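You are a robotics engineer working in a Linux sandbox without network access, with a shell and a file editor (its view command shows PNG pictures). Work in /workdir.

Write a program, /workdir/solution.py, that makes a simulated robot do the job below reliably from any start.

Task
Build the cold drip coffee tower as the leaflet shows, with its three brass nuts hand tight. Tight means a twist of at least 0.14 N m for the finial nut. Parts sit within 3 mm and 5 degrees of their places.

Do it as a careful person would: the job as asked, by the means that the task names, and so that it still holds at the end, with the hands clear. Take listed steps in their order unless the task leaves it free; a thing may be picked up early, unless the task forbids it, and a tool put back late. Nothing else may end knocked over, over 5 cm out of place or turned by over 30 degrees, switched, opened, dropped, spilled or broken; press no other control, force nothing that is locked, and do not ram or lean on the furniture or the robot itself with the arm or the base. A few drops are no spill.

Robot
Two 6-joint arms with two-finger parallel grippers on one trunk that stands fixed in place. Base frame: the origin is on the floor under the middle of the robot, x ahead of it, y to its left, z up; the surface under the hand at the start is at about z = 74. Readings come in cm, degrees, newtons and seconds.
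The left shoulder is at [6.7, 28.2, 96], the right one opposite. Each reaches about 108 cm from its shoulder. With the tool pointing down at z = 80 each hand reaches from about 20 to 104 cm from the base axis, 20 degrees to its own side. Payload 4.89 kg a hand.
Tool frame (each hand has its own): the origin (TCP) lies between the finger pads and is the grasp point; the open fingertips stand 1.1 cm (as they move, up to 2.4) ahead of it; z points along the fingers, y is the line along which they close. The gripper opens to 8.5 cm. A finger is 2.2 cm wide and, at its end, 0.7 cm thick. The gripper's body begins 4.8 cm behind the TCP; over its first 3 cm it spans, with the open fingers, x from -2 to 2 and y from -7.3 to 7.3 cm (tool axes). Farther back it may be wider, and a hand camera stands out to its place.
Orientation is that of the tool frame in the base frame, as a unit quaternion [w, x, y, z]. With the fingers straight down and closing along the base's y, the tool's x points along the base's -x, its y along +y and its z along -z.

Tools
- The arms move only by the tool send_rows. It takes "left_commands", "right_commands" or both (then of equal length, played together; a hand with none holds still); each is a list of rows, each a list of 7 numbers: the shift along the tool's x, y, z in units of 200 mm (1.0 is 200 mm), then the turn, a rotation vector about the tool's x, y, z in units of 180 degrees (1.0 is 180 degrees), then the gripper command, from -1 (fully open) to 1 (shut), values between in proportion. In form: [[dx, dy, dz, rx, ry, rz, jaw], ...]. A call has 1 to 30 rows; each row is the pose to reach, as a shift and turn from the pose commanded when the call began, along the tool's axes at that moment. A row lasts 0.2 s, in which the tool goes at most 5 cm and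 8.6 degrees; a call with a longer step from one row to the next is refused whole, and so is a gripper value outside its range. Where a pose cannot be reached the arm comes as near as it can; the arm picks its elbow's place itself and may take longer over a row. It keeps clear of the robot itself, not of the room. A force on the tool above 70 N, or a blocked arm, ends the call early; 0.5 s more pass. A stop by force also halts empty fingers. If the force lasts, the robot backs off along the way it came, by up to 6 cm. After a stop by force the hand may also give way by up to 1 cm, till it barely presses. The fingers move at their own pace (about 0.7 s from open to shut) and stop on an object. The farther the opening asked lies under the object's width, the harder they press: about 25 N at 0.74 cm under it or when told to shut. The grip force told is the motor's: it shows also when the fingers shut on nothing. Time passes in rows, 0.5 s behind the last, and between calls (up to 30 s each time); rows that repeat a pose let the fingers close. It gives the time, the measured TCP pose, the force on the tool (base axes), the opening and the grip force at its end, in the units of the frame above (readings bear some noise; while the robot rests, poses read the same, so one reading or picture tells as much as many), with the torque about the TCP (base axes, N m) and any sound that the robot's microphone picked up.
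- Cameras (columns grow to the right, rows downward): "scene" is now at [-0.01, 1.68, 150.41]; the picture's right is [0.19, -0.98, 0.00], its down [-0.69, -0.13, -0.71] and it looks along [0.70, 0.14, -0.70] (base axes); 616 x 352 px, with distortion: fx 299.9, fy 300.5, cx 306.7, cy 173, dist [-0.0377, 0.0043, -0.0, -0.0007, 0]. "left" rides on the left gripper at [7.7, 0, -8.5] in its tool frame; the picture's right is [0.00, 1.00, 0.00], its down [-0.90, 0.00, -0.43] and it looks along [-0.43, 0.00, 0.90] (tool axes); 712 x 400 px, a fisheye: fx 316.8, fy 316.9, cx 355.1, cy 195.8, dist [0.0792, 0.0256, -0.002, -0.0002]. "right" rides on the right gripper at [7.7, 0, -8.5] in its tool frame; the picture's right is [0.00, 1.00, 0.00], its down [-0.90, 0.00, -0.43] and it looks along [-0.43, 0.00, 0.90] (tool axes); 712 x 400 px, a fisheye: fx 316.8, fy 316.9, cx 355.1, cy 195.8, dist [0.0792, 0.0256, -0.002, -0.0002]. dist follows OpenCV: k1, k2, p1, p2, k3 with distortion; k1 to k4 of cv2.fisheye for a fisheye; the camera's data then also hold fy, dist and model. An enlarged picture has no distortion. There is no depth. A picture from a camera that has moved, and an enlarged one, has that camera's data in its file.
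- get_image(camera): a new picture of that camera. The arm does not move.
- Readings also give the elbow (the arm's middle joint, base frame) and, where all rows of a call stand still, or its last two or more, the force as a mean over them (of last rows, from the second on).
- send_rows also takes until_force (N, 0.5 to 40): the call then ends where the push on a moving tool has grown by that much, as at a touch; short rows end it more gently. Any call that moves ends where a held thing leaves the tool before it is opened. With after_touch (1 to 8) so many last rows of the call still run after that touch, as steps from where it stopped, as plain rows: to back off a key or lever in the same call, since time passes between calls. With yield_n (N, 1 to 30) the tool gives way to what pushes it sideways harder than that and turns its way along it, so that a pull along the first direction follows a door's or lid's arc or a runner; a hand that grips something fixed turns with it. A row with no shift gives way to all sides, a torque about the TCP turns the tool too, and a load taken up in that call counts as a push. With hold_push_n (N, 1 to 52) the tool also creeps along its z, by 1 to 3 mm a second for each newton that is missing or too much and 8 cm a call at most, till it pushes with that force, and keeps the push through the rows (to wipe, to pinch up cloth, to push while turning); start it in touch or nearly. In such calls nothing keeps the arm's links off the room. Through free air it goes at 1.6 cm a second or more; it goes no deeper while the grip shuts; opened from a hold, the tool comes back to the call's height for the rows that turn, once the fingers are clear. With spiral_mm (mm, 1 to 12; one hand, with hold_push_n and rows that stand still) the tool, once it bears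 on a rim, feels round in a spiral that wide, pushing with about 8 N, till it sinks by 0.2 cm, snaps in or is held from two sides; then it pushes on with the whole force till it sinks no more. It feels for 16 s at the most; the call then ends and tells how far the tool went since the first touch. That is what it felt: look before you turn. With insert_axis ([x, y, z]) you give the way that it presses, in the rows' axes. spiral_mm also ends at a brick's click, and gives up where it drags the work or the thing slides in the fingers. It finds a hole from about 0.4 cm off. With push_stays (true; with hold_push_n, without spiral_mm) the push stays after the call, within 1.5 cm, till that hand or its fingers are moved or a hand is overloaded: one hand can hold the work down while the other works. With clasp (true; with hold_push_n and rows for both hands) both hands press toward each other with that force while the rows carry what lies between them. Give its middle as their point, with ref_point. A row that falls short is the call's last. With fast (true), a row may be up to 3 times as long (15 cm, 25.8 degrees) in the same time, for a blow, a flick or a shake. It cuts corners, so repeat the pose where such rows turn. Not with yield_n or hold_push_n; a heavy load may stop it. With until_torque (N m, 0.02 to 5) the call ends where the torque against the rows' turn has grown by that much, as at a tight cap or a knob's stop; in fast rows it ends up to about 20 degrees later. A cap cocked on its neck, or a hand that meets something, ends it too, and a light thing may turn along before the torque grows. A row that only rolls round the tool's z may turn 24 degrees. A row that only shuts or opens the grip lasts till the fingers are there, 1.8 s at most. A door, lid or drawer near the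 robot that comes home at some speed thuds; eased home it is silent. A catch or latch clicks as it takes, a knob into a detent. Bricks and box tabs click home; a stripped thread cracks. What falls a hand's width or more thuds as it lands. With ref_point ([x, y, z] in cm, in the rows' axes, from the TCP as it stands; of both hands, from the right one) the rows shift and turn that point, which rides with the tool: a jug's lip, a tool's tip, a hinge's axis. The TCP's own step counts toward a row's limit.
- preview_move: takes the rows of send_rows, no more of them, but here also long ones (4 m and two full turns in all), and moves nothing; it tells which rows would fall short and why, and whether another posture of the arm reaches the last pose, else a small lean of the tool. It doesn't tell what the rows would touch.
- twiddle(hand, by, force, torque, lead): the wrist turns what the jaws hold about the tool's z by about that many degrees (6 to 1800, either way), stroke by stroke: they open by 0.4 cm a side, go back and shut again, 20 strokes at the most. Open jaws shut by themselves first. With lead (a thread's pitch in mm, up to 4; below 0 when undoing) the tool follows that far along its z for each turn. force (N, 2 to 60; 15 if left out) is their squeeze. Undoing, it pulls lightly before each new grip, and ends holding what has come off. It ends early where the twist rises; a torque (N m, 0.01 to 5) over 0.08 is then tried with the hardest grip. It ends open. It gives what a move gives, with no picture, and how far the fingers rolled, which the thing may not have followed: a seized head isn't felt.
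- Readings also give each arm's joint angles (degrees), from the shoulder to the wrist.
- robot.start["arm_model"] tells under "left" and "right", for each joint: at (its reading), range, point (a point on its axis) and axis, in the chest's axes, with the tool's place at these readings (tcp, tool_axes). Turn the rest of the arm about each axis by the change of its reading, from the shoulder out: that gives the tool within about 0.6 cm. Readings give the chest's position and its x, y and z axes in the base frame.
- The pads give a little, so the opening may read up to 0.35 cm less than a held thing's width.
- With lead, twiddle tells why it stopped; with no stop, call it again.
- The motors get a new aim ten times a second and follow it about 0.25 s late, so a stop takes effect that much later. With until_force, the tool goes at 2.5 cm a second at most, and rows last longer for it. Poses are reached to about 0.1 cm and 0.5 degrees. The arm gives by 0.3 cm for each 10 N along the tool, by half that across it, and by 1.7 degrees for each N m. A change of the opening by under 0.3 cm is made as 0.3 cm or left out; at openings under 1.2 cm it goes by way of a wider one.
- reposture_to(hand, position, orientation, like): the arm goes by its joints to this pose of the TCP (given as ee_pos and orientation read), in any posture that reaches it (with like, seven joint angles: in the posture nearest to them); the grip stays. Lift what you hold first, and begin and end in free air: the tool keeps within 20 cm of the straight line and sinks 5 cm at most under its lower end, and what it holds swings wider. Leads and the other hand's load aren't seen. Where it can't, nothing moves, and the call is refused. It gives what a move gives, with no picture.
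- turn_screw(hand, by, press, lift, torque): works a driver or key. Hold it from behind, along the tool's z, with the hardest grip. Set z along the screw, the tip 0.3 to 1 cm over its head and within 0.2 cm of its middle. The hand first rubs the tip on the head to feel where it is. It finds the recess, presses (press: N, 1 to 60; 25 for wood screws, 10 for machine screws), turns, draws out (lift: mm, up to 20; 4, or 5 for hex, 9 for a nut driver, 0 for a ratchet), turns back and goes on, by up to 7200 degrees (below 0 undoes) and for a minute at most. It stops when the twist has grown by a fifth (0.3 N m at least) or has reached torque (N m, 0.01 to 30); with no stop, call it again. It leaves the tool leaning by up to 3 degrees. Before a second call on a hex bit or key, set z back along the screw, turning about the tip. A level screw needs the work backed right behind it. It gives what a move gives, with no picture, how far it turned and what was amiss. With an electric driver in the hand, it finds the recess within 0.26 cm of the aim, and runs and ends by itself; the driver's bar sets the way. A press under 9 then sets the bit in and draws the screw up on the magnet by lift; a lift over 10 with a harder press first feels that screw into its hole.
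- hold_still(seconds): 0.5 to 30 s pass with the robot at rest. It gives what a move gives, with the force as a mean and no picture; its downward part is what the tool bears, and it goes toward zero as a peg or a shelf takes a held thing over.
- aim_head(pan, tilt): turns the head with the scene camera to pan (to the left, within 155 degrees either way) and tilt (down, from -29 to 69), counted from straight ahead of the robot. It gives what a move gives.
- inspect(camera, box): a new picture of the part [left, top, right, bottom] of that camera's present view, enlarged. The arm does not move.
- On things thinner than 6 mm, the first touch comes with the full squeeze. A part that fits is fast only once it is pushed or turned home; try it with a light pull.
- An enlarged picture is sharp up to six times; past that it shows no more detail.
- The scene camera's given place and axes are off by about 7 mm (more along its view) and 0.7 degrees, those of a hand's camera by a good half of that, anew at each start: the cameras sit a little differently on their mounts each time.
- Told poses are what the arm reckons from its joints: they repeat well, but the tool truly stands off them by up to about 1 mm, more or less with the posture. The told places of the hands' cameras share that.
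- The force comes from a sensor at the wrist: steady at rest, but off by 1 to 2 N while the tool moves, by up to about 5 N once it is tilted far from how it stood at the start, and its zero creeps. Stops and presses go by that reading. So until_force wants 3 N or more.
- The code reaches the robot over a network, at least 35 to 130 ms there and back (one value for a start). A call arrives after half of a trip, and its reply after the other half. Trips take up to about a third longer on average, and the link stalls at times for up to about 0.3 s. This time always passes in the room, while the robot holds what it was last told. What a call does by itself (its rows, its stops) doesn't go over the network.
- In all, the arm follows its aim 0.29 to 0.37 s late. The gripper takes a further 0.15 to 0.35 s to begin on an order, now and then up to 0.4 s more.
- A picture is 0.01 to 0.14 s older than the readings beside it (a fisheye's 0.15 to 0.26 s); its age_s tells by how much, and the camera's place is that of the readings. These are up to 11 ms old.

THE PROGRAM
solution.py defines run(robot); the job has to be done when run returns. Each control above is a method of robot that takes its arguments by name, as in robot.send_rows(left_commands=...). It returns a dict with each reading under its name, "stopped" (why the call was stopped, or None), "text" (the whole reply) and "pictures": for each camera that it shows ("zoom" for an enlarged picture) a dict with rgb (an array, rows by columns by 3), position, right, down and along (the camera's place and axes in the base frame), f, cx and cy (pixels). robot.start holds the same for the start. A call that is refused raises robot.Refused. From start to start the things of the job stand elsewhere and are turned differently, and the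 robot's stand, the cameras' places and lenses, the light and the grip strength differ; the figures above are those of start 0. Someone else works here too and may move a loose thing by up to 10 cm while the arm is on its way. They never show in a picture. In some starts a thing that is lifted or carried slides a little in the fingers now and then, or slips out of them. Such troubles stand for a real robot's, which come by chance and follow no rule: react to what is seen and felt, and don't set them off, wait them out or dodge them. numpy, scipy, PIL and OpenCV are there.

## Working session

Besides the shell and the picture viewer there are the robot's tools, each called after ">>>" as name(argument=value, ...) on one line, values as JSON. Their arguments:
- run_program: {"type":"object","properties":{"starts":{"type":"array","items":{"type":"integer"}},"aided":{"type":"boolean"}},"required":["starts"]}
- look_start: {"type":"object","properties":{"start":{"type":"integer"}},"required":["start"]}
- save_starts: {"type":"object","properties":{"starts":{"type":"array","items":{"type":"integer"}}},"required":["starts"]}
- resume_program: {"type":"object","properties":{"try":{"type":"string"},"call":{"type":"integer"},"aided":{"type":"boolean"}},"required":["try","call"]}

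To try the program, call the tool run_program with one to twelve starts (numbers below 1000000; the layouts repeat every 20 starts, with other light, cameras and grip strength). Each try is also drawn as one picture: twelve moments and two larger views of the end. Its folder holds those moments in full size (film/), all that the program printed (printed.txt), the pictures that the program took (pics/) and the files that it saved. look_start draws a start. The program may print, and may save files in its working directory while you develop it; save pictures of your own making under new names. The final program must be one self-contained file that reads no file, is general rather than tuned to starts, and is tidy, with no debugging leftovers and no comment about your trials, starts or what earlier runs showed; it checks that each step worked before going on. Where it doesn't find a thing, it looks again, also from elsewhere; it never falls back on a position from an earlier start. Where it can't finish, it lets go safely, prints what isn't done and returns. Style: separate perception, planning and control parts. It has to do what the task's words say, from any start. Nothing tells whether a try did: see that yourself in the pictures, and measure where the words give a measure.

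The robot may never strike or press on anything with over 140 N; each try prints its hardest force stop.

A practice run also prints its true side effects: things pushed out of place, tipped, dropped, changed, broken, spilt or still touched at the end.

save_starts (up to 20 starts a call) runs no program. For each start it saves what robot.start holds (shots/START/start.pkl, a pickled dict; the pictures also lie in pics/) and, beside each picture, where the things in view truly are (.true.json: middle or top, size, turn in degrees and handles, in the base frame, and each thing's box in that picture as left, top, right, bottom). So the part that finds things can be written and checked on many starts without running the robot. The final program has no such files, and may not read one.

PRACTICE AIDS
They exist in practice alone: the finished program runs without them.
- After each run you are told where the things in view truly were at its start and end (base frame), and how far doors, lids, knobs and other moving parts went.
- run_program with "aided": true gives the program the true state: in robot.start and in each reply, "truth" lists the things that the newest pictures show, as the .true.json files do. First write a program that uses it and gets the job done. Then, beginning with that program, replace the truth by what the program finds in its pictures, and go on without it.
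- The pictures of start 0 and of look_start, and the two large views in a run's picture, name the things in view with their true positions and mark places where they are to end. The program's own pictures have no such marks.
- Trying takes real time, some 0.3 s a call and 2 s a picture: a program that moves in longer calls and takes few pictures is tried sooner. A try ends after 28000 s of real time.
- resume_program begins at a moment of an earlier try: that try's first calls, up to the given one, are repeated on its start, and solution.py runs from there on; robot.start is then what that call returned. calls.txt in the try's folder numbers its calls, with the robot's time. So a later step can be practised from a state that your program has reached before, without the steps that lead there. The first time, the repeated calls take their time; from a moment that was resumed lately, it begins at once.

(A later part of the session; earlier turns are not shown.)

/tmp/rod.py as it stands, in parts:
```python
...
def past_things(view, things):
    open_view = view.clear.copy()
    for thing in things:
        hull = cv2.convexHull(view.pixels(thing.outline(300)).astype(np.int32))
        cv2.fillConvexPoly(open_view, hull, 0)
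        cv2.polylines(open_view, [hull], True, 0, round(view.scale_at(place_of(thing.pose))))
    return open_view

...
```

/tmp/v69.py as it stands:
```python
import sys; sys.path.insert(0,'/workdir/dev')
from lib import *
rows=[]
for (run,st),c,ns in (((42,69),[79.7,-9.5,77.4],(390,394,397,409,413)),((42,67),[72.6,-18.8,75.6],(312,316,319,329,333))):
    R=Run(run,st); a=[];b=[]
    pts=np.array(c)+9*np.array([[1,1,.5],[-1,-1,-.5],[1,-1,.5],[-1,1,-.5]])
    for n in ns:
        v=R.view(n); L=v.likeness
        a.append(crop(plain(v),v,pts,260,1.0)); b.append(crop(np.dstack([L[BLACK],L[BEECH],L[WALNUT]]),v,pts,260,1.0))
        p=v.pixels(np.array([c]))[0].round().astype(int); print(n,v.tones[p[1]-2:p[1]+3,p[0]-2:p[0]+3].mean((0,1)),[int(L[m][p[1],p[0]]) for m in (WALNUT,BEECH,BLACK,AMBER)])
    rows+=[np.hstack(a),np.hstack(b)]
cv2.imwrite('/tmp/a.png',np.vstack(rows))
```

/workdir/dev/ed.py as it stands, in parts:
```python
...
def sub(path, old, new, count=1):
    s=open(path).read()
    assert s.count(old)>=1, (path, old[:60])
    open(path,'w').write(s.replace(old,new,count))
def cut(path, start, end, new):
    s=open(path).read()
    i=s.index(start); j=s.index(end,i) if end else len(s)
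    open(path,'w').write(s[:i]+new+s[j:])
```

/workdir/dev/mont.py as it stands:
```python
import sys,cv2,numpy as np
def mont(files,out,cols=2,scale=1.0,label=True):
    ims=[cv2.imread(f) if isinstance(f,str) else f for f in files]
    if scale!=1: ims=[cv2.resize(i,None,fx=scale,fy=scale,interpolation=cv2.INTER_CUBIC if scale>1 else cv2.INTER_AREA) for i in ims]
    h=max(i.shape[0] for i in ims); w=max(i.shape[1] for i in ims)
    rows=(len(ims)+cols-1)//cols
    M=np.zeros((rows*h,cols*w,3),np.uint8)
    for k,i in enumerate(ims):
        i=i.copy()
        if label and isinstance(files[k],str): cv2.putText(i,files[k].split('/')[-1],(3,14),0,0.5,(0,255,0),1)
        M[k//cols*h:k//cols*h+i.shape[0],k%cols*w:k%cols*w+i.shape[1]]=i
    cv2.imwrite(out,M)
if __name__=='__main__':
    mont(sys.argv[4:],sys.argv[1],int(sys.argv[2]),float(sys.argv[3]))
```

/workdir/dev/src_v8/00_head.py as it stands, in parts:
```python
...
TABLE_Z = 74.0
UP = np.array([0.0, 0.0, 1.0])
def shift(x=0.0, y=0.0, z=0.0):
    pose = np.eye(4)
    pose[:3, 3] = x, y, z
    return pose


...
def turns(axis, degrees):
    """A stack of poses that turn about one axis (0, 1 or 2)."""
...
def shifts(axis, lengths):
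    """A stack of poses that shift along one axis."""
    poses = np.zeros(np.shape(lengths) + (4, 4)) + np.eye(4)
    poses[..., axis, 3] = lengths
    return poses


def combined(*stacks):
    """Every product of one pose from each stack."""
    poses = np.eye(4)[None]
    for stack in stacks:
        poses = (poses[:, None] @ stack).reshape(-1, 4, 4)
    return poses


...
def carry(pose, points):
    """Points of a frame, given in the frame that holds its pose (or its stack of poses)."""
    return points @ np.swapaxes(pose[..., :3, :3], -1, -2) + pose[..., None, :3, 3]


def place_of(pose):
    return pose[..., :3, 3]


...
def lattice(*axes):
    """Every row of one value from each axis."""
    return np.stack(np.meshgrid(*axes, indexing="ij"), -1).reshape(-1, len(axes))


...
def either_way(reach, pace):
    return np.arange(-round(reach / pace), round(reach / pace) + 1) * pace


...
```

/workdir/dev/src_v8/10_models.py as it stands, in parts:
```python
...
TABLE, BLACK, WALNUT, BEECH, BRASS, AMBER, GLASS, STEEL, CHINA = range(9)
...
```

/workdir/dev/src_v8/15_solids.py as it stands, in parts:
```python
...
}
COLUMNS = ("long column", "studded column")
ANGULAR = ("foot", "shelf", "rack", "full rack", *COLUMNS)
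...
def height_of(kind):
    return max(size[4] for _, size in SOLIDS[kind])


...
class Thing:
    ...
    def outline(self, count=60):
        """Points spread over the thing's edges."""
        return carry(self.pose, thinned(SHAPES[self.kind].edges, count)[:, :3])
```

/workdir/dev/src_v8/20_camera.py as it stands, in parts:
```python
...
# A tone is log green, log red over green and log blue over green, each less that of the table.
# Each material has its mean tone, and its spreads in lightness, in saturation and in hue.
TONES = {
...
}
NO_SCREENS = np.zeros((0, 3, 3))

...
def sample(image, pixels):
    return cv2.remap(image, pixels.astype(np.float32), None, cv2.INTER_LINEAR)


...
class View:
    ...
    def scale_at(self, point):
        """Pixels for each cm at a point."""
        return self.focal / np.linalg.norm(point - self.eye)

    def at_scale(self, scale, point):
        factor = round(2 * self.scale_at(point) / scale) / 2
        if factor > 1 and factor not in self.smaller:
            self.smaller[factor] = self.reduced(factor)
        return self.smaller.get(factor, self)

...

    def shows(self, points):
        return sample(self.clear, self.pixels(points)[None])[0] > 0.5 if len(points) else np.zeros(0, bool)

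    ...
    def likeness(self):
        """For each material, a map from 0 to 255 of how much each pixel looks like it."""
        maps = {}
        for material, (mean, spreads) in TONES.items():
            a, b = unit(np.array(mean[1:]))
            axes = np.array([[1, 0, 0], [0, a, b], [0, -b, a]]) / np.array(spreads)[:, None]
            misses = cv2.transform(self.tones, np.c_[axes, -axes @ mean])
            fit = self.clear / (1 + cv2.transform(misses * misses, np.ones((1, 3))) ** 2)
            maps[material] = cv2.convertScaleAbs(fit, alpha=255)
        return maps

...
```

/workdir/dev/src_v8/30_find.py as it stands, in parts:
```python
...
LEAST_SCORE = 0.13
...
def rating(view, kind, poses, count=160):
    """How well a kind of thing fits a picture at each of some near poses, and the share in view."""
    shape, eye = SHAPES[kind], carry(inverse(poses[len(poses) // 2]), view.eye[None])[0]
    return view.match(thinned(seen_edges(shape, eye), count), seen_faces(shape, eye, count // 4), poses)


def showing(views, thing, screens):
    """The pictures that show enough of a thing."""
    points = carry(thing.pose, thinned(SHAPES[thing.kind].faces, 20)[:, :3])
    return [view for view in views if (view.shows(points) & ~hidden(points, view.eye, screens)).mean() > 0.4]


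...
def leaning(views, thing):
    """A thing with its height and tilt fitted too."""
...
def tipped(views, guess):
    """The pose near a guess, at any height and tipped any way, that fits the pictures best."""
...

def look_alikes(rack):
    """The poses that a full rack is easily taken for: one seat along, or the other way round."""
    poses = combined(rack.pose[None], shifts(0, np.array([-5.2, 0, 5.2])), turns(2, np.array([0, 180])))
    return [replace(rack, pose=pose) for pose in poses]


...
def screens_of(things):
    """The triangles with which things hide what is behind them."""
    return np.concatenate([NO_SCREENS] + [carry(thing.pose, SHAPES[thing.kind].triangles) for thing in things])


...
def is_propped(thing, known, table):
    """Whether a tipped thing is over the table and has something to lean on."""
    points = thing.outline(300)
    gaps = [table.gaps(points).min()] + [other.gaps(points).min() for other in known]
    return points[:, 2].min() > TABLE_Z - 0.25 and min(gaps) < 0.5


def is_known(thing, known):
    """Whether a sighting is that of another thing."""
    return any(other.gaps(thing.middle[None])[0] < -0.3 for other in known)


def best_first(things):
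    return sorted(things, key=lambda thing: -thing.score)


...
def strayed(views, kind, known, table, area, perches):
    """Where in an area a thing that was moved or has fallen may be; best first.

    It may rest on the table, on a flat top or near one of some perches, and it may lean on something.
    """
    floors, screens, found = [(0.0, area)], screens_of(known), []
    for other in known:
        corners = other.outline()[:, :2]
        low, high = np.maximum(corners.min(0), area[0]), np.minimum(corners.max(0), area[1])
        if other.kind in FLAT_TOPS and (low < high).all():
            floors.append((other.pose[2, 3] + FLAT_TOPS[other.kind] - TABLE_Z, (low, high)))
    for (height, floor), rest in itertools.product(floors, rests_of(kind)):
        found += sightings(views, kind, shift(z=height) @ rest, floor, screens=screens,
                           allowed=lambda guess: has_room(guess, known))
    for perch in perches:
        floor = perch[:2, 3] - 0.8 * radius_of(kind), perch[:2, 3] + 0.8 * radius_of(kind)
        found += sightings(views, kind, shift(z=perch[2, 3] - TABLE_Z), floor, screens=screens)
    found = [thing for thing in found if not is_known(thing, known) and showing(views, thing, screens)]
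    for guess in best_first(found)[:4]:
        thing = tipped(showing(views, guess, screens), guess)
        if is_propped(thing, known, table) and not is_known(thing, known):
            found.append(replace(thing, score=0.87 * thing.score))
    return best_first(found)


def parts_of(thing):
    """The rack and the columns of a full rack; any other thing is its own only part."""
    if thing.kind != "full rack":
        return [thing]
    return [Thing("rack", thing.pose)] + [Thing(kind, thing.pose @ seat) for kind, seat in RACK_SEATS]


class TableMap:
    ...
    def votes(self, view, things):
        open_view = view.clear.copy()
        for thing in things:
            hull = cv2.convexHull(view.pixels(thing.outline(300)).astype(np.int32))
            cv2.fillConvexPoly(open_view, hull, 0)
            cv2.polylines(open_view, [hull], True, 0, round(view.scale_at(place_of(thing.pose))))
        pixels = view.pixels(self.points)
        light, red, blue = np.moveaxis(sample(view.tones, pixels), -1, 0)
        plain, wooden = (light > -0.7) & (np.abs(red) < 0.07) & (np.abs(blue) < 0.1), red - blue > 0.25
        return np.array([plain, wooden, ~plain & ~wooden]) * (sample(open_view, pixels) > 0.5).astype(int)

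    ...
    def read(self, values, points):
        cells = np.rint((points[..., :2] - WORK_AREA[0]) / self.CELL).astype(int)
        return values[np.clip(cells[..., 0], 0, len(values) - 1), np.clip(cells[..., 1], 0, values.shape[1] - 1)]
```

View /tmp/a.png

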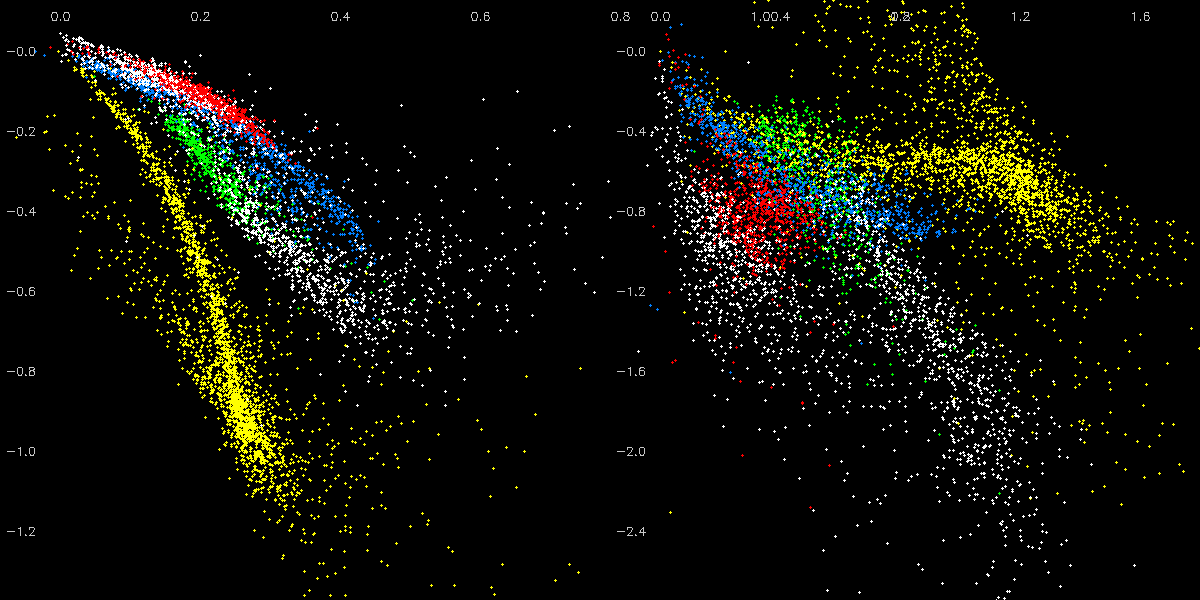

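```bash
cd /workdir; cat > /tmp/e.py <<'E'
exec(open('/workdir/dev/ed.py').read())
cut('20_camera.py','# Each material has its mean tone','NO_SCREENS = np.zeros','''# A row holds a material, a mean tone, and its spreads in lightness, in saturation and in hue.
# Walnut looks pale where it has a sheen, and deep brown where it has none.
TONES = (
    (TABLE, (-0.04, 0.003, -0.002), (0.18, 0.03, 0.02)),
    (BLACK, (-1.3, 0.0, 0.035), (0.7, 0.06, 0.05)),
    (WALNUT, (-1.0, 0.22, -0.13), (0.7, 0.17, 0.05)),
    (WALNUT, (-1.55, 0.38, -0.42), (0.55, 0.27, 0.085)),
    (BEECH, (-0.45, 0.21, -0.3), (0.4, 0.17, 0.05)),
    (BRASS, (-0.5, 0.25, -0.85), (0.9, 0.5, 0.1)),
    (AMBER, (-0.72, 0.3, -0.27), (0.28, 0.2, 0.05)),
    (GLASS, (-0.27, -0.055, -0.015), (0.22, 0.036, 0.03)),
    (STEEL, (-0.25, 0.01, -0.012), (0.4, 0.04, 0.025)),
    (CHINA, (0.05, 0.012, -0.018), (0.12, 0.02, 0.015)),
)
''')
sub('20_camera.py','for material, (mean, spreads) in TONES.items():','for material, mean, spreads in TONES:')
sub('20_camera.py','maps[material] = cv2.convertScaleAbs(fit, alpha=255)','maps[material] = np.maximum(cv2.convertScaleAbs(fit, alpha=255), maps.get(material, 0))')
E
cat dev/ed.py; python /tmp/e.py; grep -n "NO_SCREENS = " -B3 -A1 dev/src/20_camera.py; python /tmp/v69.py; python /tmp/rod.py 042 024 033; ls dev/*.py dev/*.sh
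```

```text
import os
os.chdir('/workdir/dev/src')
def sub(path, old, new, count=1):
    s=open(path).read()
    assert s.count(old)>=1, (path, old[:60])
    open(path,'w').write(s.replace(old,new,count))
def cut(path, start, end, new):
    s=open(path).read()
    i=s.index(start); j=s.index(end,i) if end else len(s)
    open(path,'w').write(s[:i]+new+s[j:])
19-    (STEEL, (-0.25, 0.01, -0.012), (0.4, 0.04, 0.025)),
20-    (CHINA, (0.05, 0.012, -0.018), (0.12, 0.02, 0.015)),
21-)
22:NO_SCREENS = np.zeros((0, 3, 3))
23-
390 [-1.357  0.37  -0.357] [204, 3, 0, 10]
394 [-1.667  0.476 -0.531] [202, 1, 0, 1]
397 [-1.165  0.27  -0.216] [92, 5, 0, 31]
409 [-1.243  0.331 -0.325] [199, 7, 0, 16]
413 [-1.171  0.291 -0.213] [139, 2, 0, 16]
312 [-1.072  0.22  -0.166] [223, 8, 0, 43]
316 [-1.068  0.237 -0.181] [162, 8, 0, 55]
319 [-1.176  0.35  -0.298] [112, 3, 0, 27]
329 [-1.022  0.227 -0.151] [254, 5, 0, 39]
333 [-1.292  0.31  -0.242] [92, 3, 0, 12]
024_start24 [146, 150, 153] long column 0.4+0.4s [82.18  0.67 75.5 ] tilt 78 fill 1.03 [83.12  3.73 76.04] t75 roll 4 0.29 | [83.24  3.59 75.39] t77 roll 9 0.29 | [81.69 -0.15 75.62] t108 roll 3 0.24 |
     was ['[83.27  3.85 75.04] t90', '[83.27  3.85 75.04] t90']
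024_start24 [198, 202, 205] long column 0.3+0.3s [77.95 63.46 74.5 ] tilt 90 fill 1.78 [78.31 64.43 75.03] t90 roll 88 0.84 | [78.33 64.43 75.02] t90 roll 0 0.83 | [78.34 61.73 75.01] t90 roll 90 0.64 |
     was ['[78.33 64.43 75.02] t90', '[78.33 64.43 75.02] t90']
033_start37 [150, 154, 158] long column 0.3+0.3s [ 73.75 -27.18  74.5 ] tilt 90 fill 1.79 [ 73.68 -25.82  74.59] t90 roll 1 0.58 | [ 73.65 -26.29  74.54] t91 roll 0 0.56 | [ 73.56 -28.96  74.25] t94 roll 2 0.48 |
     was ['[ 88.49 -27.73  81.92] t9', '[ 88.28 -27.4   82.83] t18']
033_start37 [188, 192, 195] long column 0.3+0.4s [ 73.74 -26.89  74.5 ] tilt 90 fill 1.83 [ 73.76 -25.93  75.01] t90 roll 1 0.70 | [ 73.76 -25.93  75.01] t90 roll 0 0.70 | [ 73.79 -25.9   75.23] t91 roll 61 0.58 |
     was ['[ 73.76 -25.93  75.01] t90', '[ 73.76 -25.93  75.01] t90']
033_start37 [209, 213, 217] long column 0.3+0.4s [ 73.65 -24.17  75.  ] tilt 90 fill 1.78 [ 73.62 -23.25  74.6 ] t90 roll 88 0.59 | [ 73.66 -22.75  74.6 ] t90 roll 0 0.58 | [ 73.63 -26.02  74.64] t89 roll 90 0.47 |
     was ['[ 73.63 -22.83  74.7 ] t87', '[ 73.68 -22.84  74.75] t88']
042_start67 [312, 316, 319] studded column 0.3+0.4s [ 73.5  -19.68  75.5 ] tilt 78 fill 1.72 [ 72.25 -19.    75.12] t80 roll 71 0.26 | [ 73.96 -20.62  74.99] t97 roll 20 0.26 | [ 72.49 -18.86  74.62] t77 roll 88 0.24 |
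     was ['[ 72.64 -18.84  75.  ] t90', '[ 72.23 -19.17  75.21] t93']
042_start67 [329, 333, 337] studded column 0.4+0.4s [ 73.61 -19.99  76.  ] tilt 72 fill 1.39 [ 72.4  -19.08  75.25] t99 roll 68 0.31 | [ 72.36 -19.03  75.57] t104 roll 72 0.30 | [ 72.45 -19.05  74.98] t98 roll 14 0.29 |
     was ['[ 72.51 -18.75  75.  ] t90', '[ 72.55 -18.79  75.39] t97']
042_start67 [347, 351, 355] studded column 0.4+0.4s [ 73.61 -19.96  76.  ] tilt 72 fill 1.33 [ 72.41 -18.96  75.44] t97 roll 63 0.28 | [ 72.14 -18.87  75.21] t100 roll 80 0.25 | [ 72.46 -18.97  75.38] t99 roll 45 0.25 |
     was ['[ 72.51 -18.86  75.  ] t90', '[ 72.54 -18.82  75.34] t97']
042_start69 [390, 394, 397] studded column 0.4+0.4s [ 79.65 -11.    77.  ] tilt 72 fill 1.78 [79.84 -9.48 77.4 ] t81 roll 48 0.49 | [79.83 -9.48 77.39] t81 roll 47 0.48 | [ 79.67 -11.84  77.  ] t99 roll 43 0.39 |
     was ['[79.52  7.48 90.  ] t90']
042_start69 [390, 394, 397, 409, 413, 416] studded column 0.5+0.7s [ 79.65 -11.    77.  ] tilt 72 fill 2.79 [79.73 -9.46 77.44] t81 roll 46 0.45 | [79.73 -9.46 77.45] t81 roll 47 0.45 | [ 79.54 -11.82  77.07] t99 roll 44 0.40 |
     was ['[79.42  7.58 90.  ] t90', '[78.9   7.96 89.49] t81']
042_start69 [426, 430, 433] studded column 0.3+0.2s [79.24 -6.87 78.5 ] tilt 30 fill 0.93 [79.97 -6.74 78.25] t154 roll 59 0.20 | [80.05 -6.47 78.45] t155 roll 74 0.17 | [79.87 -6.96 78.51] t153 roll 37 0.14 |
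     was ['[71.52 32.81 75.  ] t90', '[69.12 10.75 80.26] t94']
dev/base.py
dev/brief.sh
dev/build.sh
dev/debug.py
dev/dimfit.py
dev/e1.py
dev/ed.py
dev/evcal.py
dev/evheld.py
dev/fitround.py
dev/lib.py
dev/mc.py
dev/mcre.py
dev/mcre.sh
dev/meas.py
dev/mistake.py
dev/mkresume.py
dev/mont.py
dev/restray.py
dev/show.py
dev/simall.sh
dev/simplan.py
dev/summ.py
```

View /tmp/a.png

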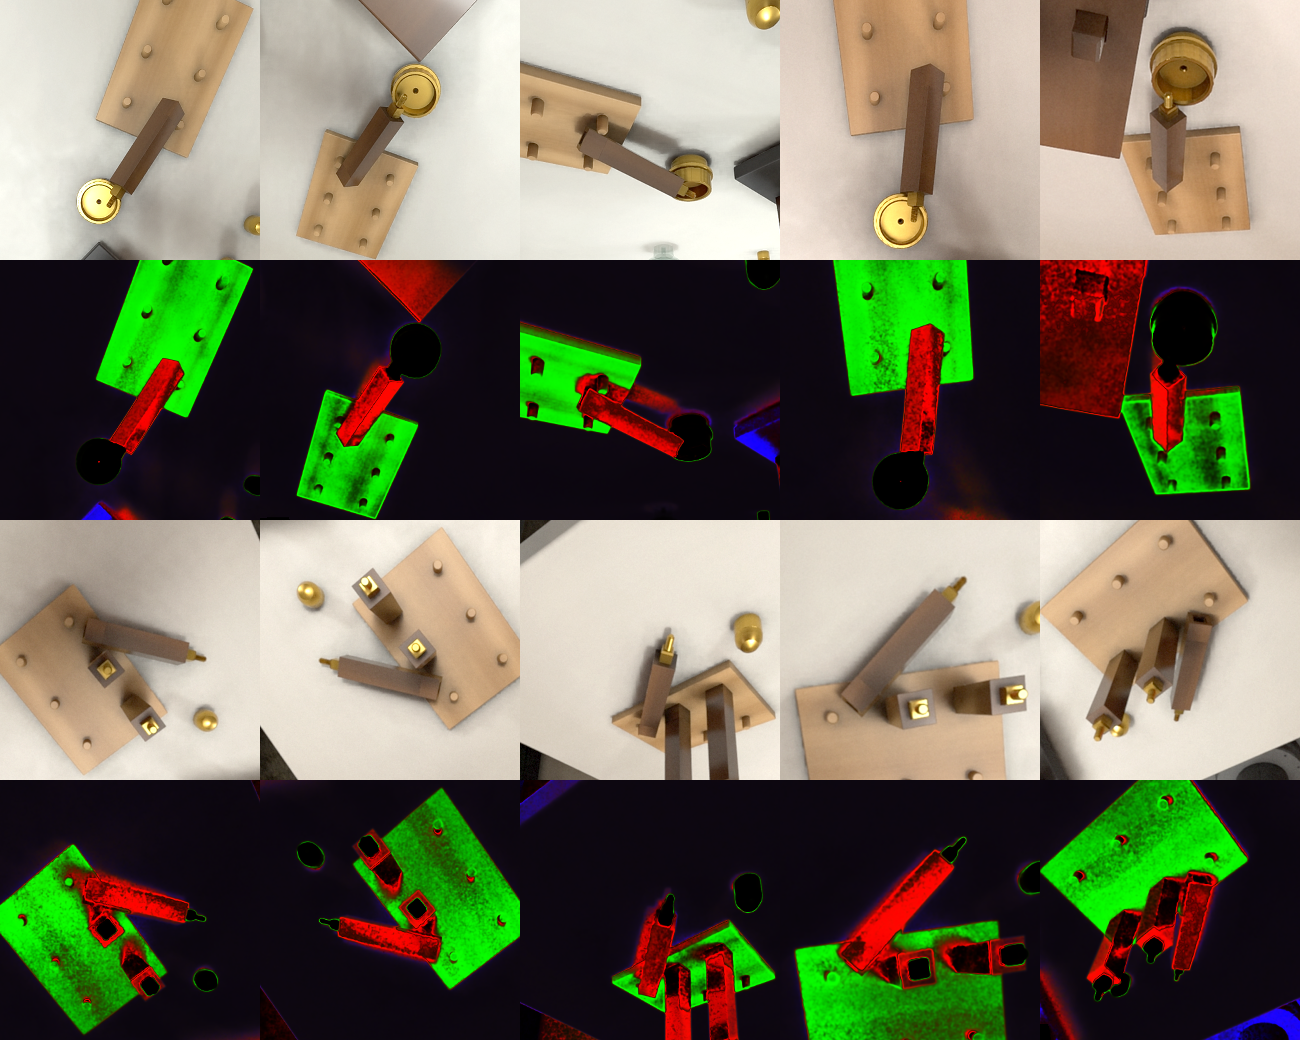

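```bash
cd /workdir; cat > /tmp/e.py <<'E'
exec(open('/workdir/dev/ed.py').read())
sub('20_camera.py','''    def shows(self, points):''','''    def past_things(self, things):
        """A map that is 1 where the fingers and some things leave the picture free."""
        clear = self.clear.copy()
        for thing in things:
            hull = cv2.convexHull(self.pixels(thing.outline(300)).astype(np.int32))
            cv2.fillConvexPoly(clear, hull, 0)
            cv2.polylines(clear, [hull], True, 0, round(self.scale_at(place_of(thing.pose))))
        return clear

    def shows(self, points):''')
cut('30_find.py','        open_view = view.clear.copy()','        pixels = view.pixels(self.points)','')
sub('30_find.py','(sample(open_view, pixels) > 0.5)','(sample(view.past_things(things), pixels) > 0.5)')
sub('30_find.py','''def look_alikes(rack):''','''def walnut_rod(views, known, area, length, pace=0.5):
    """The middle and axis of the rod over an area that holds most walnut which is no known thing's, by all pictures."""
    axes = [np.arange(*ends, pace) for ends in (*zip(*area), (TABLE_Z + pace, TABLE_Z + 14))]
    points, votes = lattice(*axes), -1
    covers = [thing for thing in known if height_of(thing.kind) > 4 or thing.kind in ("shelf", "lid")]
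    for view in views:
        pixels, likeness = view.pixels(points).reshape(len(axes[0]), -1, 2), view.likeness
        walnut = likeness[WALNUT] > np.maximum(np.maximum(likeness[BEECH], likeness[BLACK]), 60)
        votes += sample(view.past_things(covers) * np.where(walnut, 1, -2), pixels)
    wood = gaussian_filter(np.clip(votes, 0, 3).reshape([len(axis) for axis in axes]), 1.0)
    middles = points[np.argsort(-wood.ravel())[:400]]
    aims = combined(turns(2, np.arange(0, 360, 6)), turns(1, np.arange(6, 91, 6)))
    rods = middles[:, None, None] + carry(aims, np.linspace(0.5 - length / 2, length / 2 - 0.5, 8)[:, None] * UP)
    fill = map_coordinates(wood, np.moveaxis((rods - points[0]) / pace, -1, 0), order=1).sum(-1)
    middle, aim = np.unravel_index(fill.argmax(), fill.shape)
    return shift(*middles[middle]) @ aims[aim]


def fallen_column(views, kind, known, area):
    """The likeliest poses of a column that lies across other things, at any slope and rolled any way."""
    to_end = shift(z=-SHAFTS[kind] / 2)
    rod, found = walnut_rod(views, known, area, SHAFTS[kind]), []
    views = showing(views, Thing(kind, rod @ to_end), screens_of(known))
    x, y, z, yaw, slope = lattice(either_way(1.2, 0.3), either_way(0.6, 0.3), either_way(1.5, 0.5),
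                                  either_way(3, 3), either_way(12, 3)).T
    near = rod @ shifts(0, x) @ shifts(1, y) @ shifts(2, z) @ turns(0, yaw) @ turns(1, slope)
    for roll in combined(turns(1, np.array([0, 180])), turns(2, np.arange(0, 90, 15))) if views else ():
        poses = near @ roll @ to_end
        scores = sum(rating(view.at_scale(6, place_of(rod)), kind, poses, 80)[0] for view in views)
        found.append(Thing(kind, poses[scores.argmax()], scores.max() / len(views), leans=True))
    return [leaning(views, thing) for thing in best_first(found)[:3]]


def look_alikes(rack):''')
cut('30_find.py','    for guess in best_first(found)[:4]:\n        thing = tipped','def parts_of','''    askew = [tipped(showing(views, guess, screens), guess) for guess in best_first(found)[:4]]
    askew += fallen_column(views, kind, known, area) if kind in COLUMNS else []
    found += [replace(thing, score=0.87 * thing.score) for thing in askew
              if thing.score > LEAST_SCORE and is_propped(thing, known, table) and not is_known(thing, known)]
    return best_first(found)


''')
sub('15_solids.py','''COLUMNS = ("long column", "studded column")''','''SHAFTS = {"long column": 11.8, "studded column": 10.0}
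COLUMNS = tuple(SHAFTS)''')
E
python /tmp/e.py; sed -n 1,18p dev/src/00_head.py
```

```text
"""Builds the cold drip coffee tower in the order of its leaflet.

Parts of this file: geometry, part models, perception, planning, control, the job.
Lengths are in cm, angles in degrees, and a pose is a 4 x 4 matrix in the base frame.
"""
import copy
import itertools
import math
from collections import Counter
from dataclasses import dataclass, replace
from functools import cached_property

import cv2
import numpy as np
from scipy.integrate import cumulative_trapezoid
from scipy.optimize import linear_sum_assignment
from scipy.spatial.transform import Rotation
```

```bash
cd /workdir; cat > /tmp/e.py <<'E'
exec(open('/workdir/dev/ed.py').read())
sub('00_head.py','from scipy.optimize','from scipy.ndimage import gaussian_filter, map_coordinates\nfrom scipy.optimize')
sub('30_find.py','''              if thing.score > LEAST_SCORE and is_propped''','''              if is_propped''')
sub('30_find.py','''    return [leaning(views, thing) for thing in best_first(found)[:3]]''','''    return [leaning(views, thing) for thing in best_first(found)[:3] if thing.score > LEAST_SCORE]''')
E
python /tmp/e.py; (python dev/restray.py 0 > /tmp/rs0.txt 2>&1 &  python dev/restray.py 1 024 029 03 040 > /tmp/rs1.txt 2>&1 & ) ; sleep 500; cat /tmp/rs0.txt /tmp/rs1.txt | sort | cut -c1-200
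```

```text
023_start1 223 filter disc 21s [ 70.95 -32.    75.1 ] t0 0.48 | [ 70.88 -32.72  74.69] t142 0.39 | [ 70.96 -32.23  74.74] t139 0.38 |
023_start10 119 foot 64s [96.48  3.09 75.75] t0 0.63 | [96.16  2.95 75.75] t0 0.37 | [96.2   3.09 75.75] t0 0.33 |
023_start10 174 foot 50s [91.4   2.61 75.75] t0 0.63 | [91.26  2.75 75.75] t0 0.34 | [91.26  2.47 75.75] t0 0.33 |
024_start22 596 lid 39s [ 80.36 -10.74  75.4 ] t0 0.40 | [ 80.4  -10.8   74.51] t167 0.26 | [ 80.4  -10.79  74.6 ] t167 0.24 |
024_start24 146 long column 50s [83.18  3.87 75.  ] t90 0.35 | [82.28  1.31 75.  ] t90 0.31 | [82.36  1.29 75.03] t89~ 0.29 |
024_start24 198 long column 46s [78.35 64.4  75.  ] t90 0.83 | [78.35 61.72 75.  ] t90 0.63 | [78.35 65.08 75.  ] t90 0.59 |
024_start24 269 filter holder 43s [76.17 32.61 75.55] t0 0.61 | [75.91 32.3  75.96] t39 0.45 | [76.01 32.12 75.86] t40 0.44 |
024_start25 119 funnel 7s [67.93 50.15 75.  ] t0 0.49 | [68.03 50.31 75.  ] t180 0.23 | [68.01 50.41 75.  ] t180 0.22 |
024_start26 242 barrel 5s [ 65.   -43.22  76.9 ] t0 0.17 |
024_start29 112 foot 54s [84.2   7.72 75.75] t0 0.60 | [84.34  7.76 75.75] t0 0.37 | [84.38  7.58 75.75] t0 0.36 |
029_start37 183 shelf 14s [68.2   0.94 76.64] t2 0.19 | [68.23  0.95 76.67] t14~ 0.17 |
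029_start37 81 carafe 6s [95.86 47.52 78.  ] t0 0.46 | [95.72 48.22 78.  ] t0 0.16 | [95.04 47.18 78.  ] t0 0.13 |
030_start37 183 shelf 29s [73.75  0.03 91.08] t0 0.62 | [73.75  0.03 91.08] t0 0.61 | [76.07  2.09 91.09] t0 0.51 |
030_start37 438 nut 19s [94.4  21.12 75.3 ] t0 0.54 | [94.54 20.75 75.07] t141~ 0.45 | [94.55 20.77 75.02] t133~ 0.45 |
033_start37 150 long column 36s [ 73.71 -25.8   75.  ] t90 0.59 | [ 73.69 -28.76  75.  ] t90 0.47 | [ 73.71 -26.52  75.  ] t90 0.38 |
033_start37 188 long column 36s [ 73.78 -25.85  75.  ] t90 0.65 | [ 73.78 -28.65  75.  ] t90 0.49 | [ 73.78 -26.81  75.  ] t90 0.45 |
033_start37 209 long column 35s [ 73.71 -22.93  75.  ] t90 0.56 | [ 73.69 -25.75  75.  ] t90 0.45 | [ 73.71 -23.89  75.  ] t90 0.44 |
033_start37 232 long column 30s [ 73.61 -23.03  75.  ] t90 0.45 | [ 73.63 -23.85  75.  ] t90 0.35 | [ 73.73 -21.91  75.  ] t90 0.29 |
033_start37 256 lid 35s [ 94.94 -10.36  75.4 ] t0 0.45 | [ 94.82 -10.42  74.7 ] t164 0.38 | [ 94.82 -10.43  74.69] t163 0.37 |
033_start37 293 nut 18s [ 71.95 -38.7   75.3 ] t0 0.36 | [ 72.09 -38.    75.09] t90 0.31 | [ 71.79 -38.26  75.09] t90 0.30 |
033_start37 315 nut 22s [ 72.14 -37.95  75.3 ] t0 0.42 | [ 72.12 -37.77  75.09] t90 0.30 | [ 72.12 -38.25  75.09] t90 0.30 |
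034_start41 424 nut 15s [ 72.27 -16.77  75.3 ] t0 0.69 | [ 72.71 -16.77  75.09] t90 0.37 | [ 71.79 -16.77  75.09] t90 0.34 |
034_start43 92 funnel 8s [71.51 35.51 75.  ] t0 0.40 | [71.35 36.41 75.  ] t180 0.22 | [71.35 35.59 75.  ] t180 0.19 |
034_start44 221 filter disc 17s [ 64.38 -15.7   75.1 ] t0 0.48 | [ 64.04 -16.04  74.86] t141 0.30 | [ 64.46 -15.54  75.13] t139 0.29 |
034_start50 155 foot 54s [93.25  2.15 75.75] t0 0.59 | [93.21  2.15 75.75] t0 0.35 | [93.07  2.29 75.75] t0 0.33 |
034_start57 323 nut 15s [ 75.13  -4.84 102.04] t25~ 0.30 | [ 75.13  -4.84 102.04] t25~ 0.30 | [ 75.13  -4.84 102.03] t26~ 0.30 |
034_start57 345 nut 18s [ 75.14  -4.88 102.03] t25~ 0.30 | [ 75.15  -4.86 102.04] t24~ 0.30 | [ 75.15  -4.86 102.05] t24~ 0.29 |
034_start57 367 nut 15s [ 75.14  -4.86 102.07] t23~ 0.30 | [ 75.14  -4.86 102.07] t24~ 0.29 | [ 75.14  -4.86 102.07] t24~ 0.29 |
034_start57 389 nut 14s [ 75.13  -4.85 102.06] t25~ 0.29 | [ 75.13  -4.85 102.06] t25~ 0.29 | [ 75.13  -4.85 102.05] t26~ 0.29 |
034_start57 411 nut 14s [ 75.15  -4.86 102.09] t24~ 0.29 | [ 75.15  -4.86 102.09] t24~ 0.29 | [ 75.14  -4.87 102.07] t26~ 0.29 |
034_start57 433 nut 15s [ 75.13  -4.87 102.06] t23~ 0.30 | [ 75.13  -4.87 102.06] t23~ 0.30 | [ 75.13  -4.87 102.06] t23~ 0.30 |
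034_start57 455 nut 15s [ 75.13  -4.87 102.06] t24~ 0.30 | [ 75.13  -4.86 102.07] t23~ 0.29 | [ 75.13  -4.86 102.07] t23~ 0.29 |
035_start57 323 nut 16s [ 75.13  -4.84 102.04] t26~ 0.30 | [ 75.12  -4.84 102.04] t26~ 0.30 | [ 75.13  -4.83 102.04] t25~ 0.29 |
037_start47 338 shelf 20s [93.7  32.98 75.93] t1 0.69 | [93.7  32.98 75.92] t1 0.69 | [93.7  32.98 75.93] t0~ 0.60 |
037_start48 177 long column 51s [ 79.94 -22.95  81.25] t0 0.43 | [ 79.94 -22.95  81.25] t0 0.43 | [ 79.94 -22.95  81.25] t0 0.43 |
037_start48 476 nut 10s [ 84.54 -13.61  75.3 ] t0 0.26 | [ 84.52 -13.77  75.09] t90 0.25 | [ 84.22 -13.49  75.09] t90 0.23 |
037_start52 191 filter holder 28s [71.57 52.28 75.55] t0 0.71 | [71.71 52.28 75.55] t180 0.54 | [71.86 52.63 75.59] t36 0.53 |
```

```bash
cd /workdir; sed -n 60,80p dev/lib.py; sed -n 120,175p dev/debug.py; cat /tmp/rs0.txt /tmp/rs1.txt | sort | tail -22 | cut -c1-200; tail -3 runs/042_start75/calls.txt
```

```text
    e=[e for e in R.log if e['what']=='state' and (n is None or e['n']<=n)][-1]; s=pickle.loads(zlib.decompress(e['blob']))
    room=Room({h:Arm(start_of(0),h) for h in HANDS}); room.things=[Thing(*t) for t in s['things']]; room.back=s['back']
    tm=room.table=TableMap.__new__(TableMap); vars(tm).update(s['table'])
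    tm.points=place_of(pose_grid(*(np.arange(a,b,tm.CELL) for a,b in zip(*WORK_AREA)),TABLE_Z))
    tm.inside,tm.from_clutter=tm.distances(tm.top==0),tm.distances(tm.clutter)
    for h in HANDS: room.arms[h].base=s['bases'][h]
    done=[LEAFLET[k] for i,k in s['stage_of'].items() if room.things[i].built_in]
    return room,[x for x in LEAFLET if x not in done]

_next_move=next_move
def next_move(room,stages):
    m,st=_next_move(room,stages)
    if m is None: raise Setback('no way '+stages[0].kind,room.of_kind(stages[0].kind)[0])
    return m,st
def _restore(job, blob):
    s = _pk.loads(_zl.decompress(blob))
    th = job.room.things = [Thing(*t, *([t[3]] if len(t) == 4 else [])) for t in s["things"]]
    job.room.back = s["back"]
    tm = job.room.table = TableMap.__new__(TableMap)
    vars(tm).update(s["table"])
    tm.points = place_of(pose_grid(*(np.arange(a, b, tm.CELL) for a, b in zip(*WORK_AREA)), TABLE_Z))
    tm.inside, tm.from_clutter = tm.distances(tm.top == 0), tm.distances(tm.clutter)
    job.stage_of = {th[i]: LEAFLET[k] for i, k in s["stage_of"].items()}
    job.lost = [th[i] for i in s["lost"]]
    for h in job.hands:
        _, h.opening, h.mount, h.camera, h.lens = s["hands"][h.name]
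        h.lens["rgb"] = np.zeros(h.lens["rgb"], np.uint8)
        job.room.arms[h.name].base = s["bases"][h.name]


_G = globals()
_wrap(Hand, "zoom", _zoomed)
_wrap(Hand, "feel", _felt)
_wrap(Hand, "grip", _gripped)
_wrap(Hand, "follow", _followed)
_wrap(Hand, "twist", lambda r, h, *a: _p(f"   twist#{_state['n']} {r} at {place_of(h.tool)} tilt {180 - tilt_of(h.tool):.1f} w {h.width}"))
_wrap(Fitter, "stroke", lambda r, f, h, nut: _p(f"   stroke#{_state['n']} {f.runs[nut]:.0f} {r} at {place_of(h.tool)} F {h.reading('contact_force')} T {h.reading('ft_torque')}"))
_wrap(Fitter, "peck", lambda r, f, h, seat, *a: _p(f"   peck {r:.2f} at {place_of(h.move.thing.pose)}"))
_wrap(_G, "tumbled", _tumbled, before=lambda *a: _state.update(tumbling=True))
_wrap(Fitter, "lower", lambda r, f, h, seat, *a: _p(f"   proud {r:.2f} side {(h.move.thing.pose - seat)[:2, 3]}"))
_wrap(Fitter, "tighten", before=lambda f, nut: _p(f"[{_state['n']} t={_state['t']:.0f}] TIGHTEN {place_of(nut.pose)}"))
_wrap(Scout, "find_again", before=lambda b, t, *a: _p(f"   search {t.kind} from {place_of(t.pose)}"))
_wrap(_G, "standing", _stood)
_wrap(_G, "strayed", _strayed)
_wrap(_G, "in_the_fingers", _held)
_wrap(_G, "camera_mount", _mounted)
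_wrap(Fitter, "fit", before=_moving)
_wrap(Fitter, "park", before=_moving)
_wrap(Fitter, "draw", before=lambda b, move, leg: _p(f"[{_state['n']}] TOW from {place_of(leg[0])} to {place_of(leg[-1])}"))
_wrap(Job, "__init__", lambda r, b, robot: _state.update(b=b))
_wrap(Job, "advance", before=_save)
_wrap(Scout, "take_stock", lambda r, b: _p("stock", " ".join(f"{t.kind[:6]}{place_of(t.pose)[:2].round()}{t.score:.2f}" for t in b.room.things if "column" not in t.kind)))
_run = run


def run(robot):
    if _RESUME:
        n, start, blob = _pk.loads(_b64.b64decode(_RESUME))
        _state["n"] = n
        for k, v in start.items(): robot.start.setdefault(k, v)
        for h in HANDS: robot.start.setdefault("pictures", {}).setdefault(h, start["pictures"][h])
        Scout.take_stock = lambda s: _restore(_state["b"], blob)
    try:
        _run(_Spy(robot))
    except Exception:
        _tb.print_exc()
    finally:
        _pk.dump(_LOG, open("log.pkl", "wb"))
033_start37 188 long column 36s [ 73.78 -25.85  75.  ] t90 0.65 | [ 73.78 -28.65  75.  ] t90 0.49 | [ 73.78 -26.81  75.  ] t90 0.45 |
033_start37 209 long column 35s [ 73.71 -22.93  75.  ] t90 0.56 | [ 73.69 -25.75  75.  ] t90 0.45 | [ 73.71 -23.89  75.  ] t90 0.44 |
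033_start37 232 long column 30s [ 73.61 -23.03  75.  ] t90 0.45 | [ 73.63 -23.85  75.  ] t90 0.35 | [ 73.73 -21.91  75.  ] t90 0.29 |
033_start37 256 lid 35s [ 94.94 -10.36  75.4 ] t0 0.45 | [ 94.82 -10.42  74.7 ] t164 0.38 | [ 94.82 -10.43  74.69] t163 0.37 |
033_start37 293 nut 18s [ 71.95 -38.7   75.3 ] t0 0.36 | [ 72.09 -38.    75.09] t90 0.31 | [ 71.79 -38.26  75.09] t90 0.30 |
033_start37 315 nut 22s [ 72.14 -37.95  75.3 ] t0 0.42 | [ 72.12 -37.77  75.09] t90 0.30 | [ 72.12 -38.25  75.09] t90 0.30 |
034_start41 424 nut 15s [ 72.27 -16.77  75.3 ] t0 0.69 | [ 72.71 -16.77  75.09] t90 0.37 | [ 71.79 -16.77  75.09] t90 0.34 |
034_start43 92 funnel 8s [71.51 35.51 75.  ] t0 0.40 | [71.35 36.41 75.  ] t180 0.22 | [71.35 35.59 75.  ] t180 0.19 |
034_start44 221 filter disc 17s [ 64.38 -15.7   75.1 ] t0 0.48 | [ 64.04 -16.04  74.86] t141 0.30 | [ 64.46 -15.54  75.13] t139 0.29 |
034_start50 155 foot 54s [93.25  2.15 75.75] t0 0.59 | [93.21  2.15 75.75] t0 0.35 | [93.07  2.29 75.75] t0 0.33 |
034_start57 323 nut 15s [ 75.13  -4.84 102.04] t25~ 0.30 | [ 75.13  -4.84 102.04] t25~ 0.30 | [ 75.13  -4.84 102.03] t26~ 0.30 |
034_start57 345 nut 18s [ 75.14  -4.88 102.03] t25~ 0.30 | [ 75.15  -4.86 102.04] t24~ 0.30 | [ 75.15  -4.86 102.05] t24~ 0.29 |
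034_start57 367 nut 15s [ 75.14  -4.86 102.07] t23~ 0.30 | [ 75.14  -4.86 102.07] t24~ 0.29 | [ 75.14  -4.86 102.07] t24~ 0.29 |
034_start57 389 nut 14s [ 75.13  -4.85 102.06] t25~ 0.29 | [ 75.13  -4.85 102.06] t25~ 0.29 | [ 75.13  -4.85 102.05] t26~ 0.29 |
034_start57 411 nut 14s [ 75.15  -4.86 102.09] t24~ 0.29 | [ 75.15  -4.86 102.09] t24~ 0.29 | [ 75.14  -4.87 102.07] t26~ 0.29 |
034_start57 433 nut 15s [ 75.13  -4.87 102.06] t23~ 0.30 | [ 75.13  -4.87 102.06] t23~ 0.30 | [ 75.13  -4.87 102.06] t23~ 0.30 |
034_start57 455 nut 15s [ 75.13  -4.87 102.06] t24~ 0.30 | [ 75.13  -4.86 102.07] t23~ 0.29 | [ 75.13  -4.86 102.07] t23~ 0.29 |
035_start57 323 nut 16s [ 75.13  -4.84 102.04] t26~ 0.30 | [ 75.12  -4.84 102.04] t26~ 0.30 | [ 75.13  -4.83 102.04] t25~ 0.29 |
037_start47 338 shelf 20s [93.7  32.98 75.93] t1 0.69 | [93.7  32.98 75.92] t1 0.69 | [93.7  32.98 75.93] t0~ 0.60 |
037_start48 177 long column 51s [ 79.94 -22.95  81.25] t0 0.43 | [ 79.94 -22.95  81.25] t0 0.43 | [ 79.94 -22.95  81.25] t0 0.43 |
037_start48 476 nut 10s [ 84.54 -13.61  75.3 ] t0 0.26 | [ 84.52 -13.77  75.09] t90 0.25 | [ 84.22 -13.49  75.09] t90 0.23 |
037_start52 191 filter holder 28s [71.57 52.28 75.55] t0 0.71 | [71.71 52.28 75.55] t180 0.54 | [71.86 52.63 75.59] t36 0.53 |
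420 1089.5 s send_rows
421 1089.6 s inspect
422 1094.9 s send_rows
```

```bash
cd /workdir; ps aux | grep restray | head; tail -3 /tmp/rs0.txt /tmp/rs1.txt | cut -c1-200; grep -n "follow#\|carry#42" runs/042_start75/debug.txt | tail -3; ls runs/042_start75/film
```

```text
agent    10449  0.0  0.0   4320  2648 ?        S    06:44   0:00 grep restray
47:   follow#107 miss [ 0.16 -0.5  -0.05  0.49 -0.15  0.29]
67:   follow#125 miss [ 0.22 -0.48 -0.1   0.32  0.33  0.54]
264:   carry#420 t=1089.5 [ 71.  15. 108.] [ 71.  15. 108.]
00_0s.png
01_31s.png
02_84s.png
03_116s.png
04_192s.png
05_248s.png
06_350s.png
07_435s.png
08_610s.png
09_757s.png
10_991s.png
11_1095s.pngtail: option used in invalid context -- 3
```

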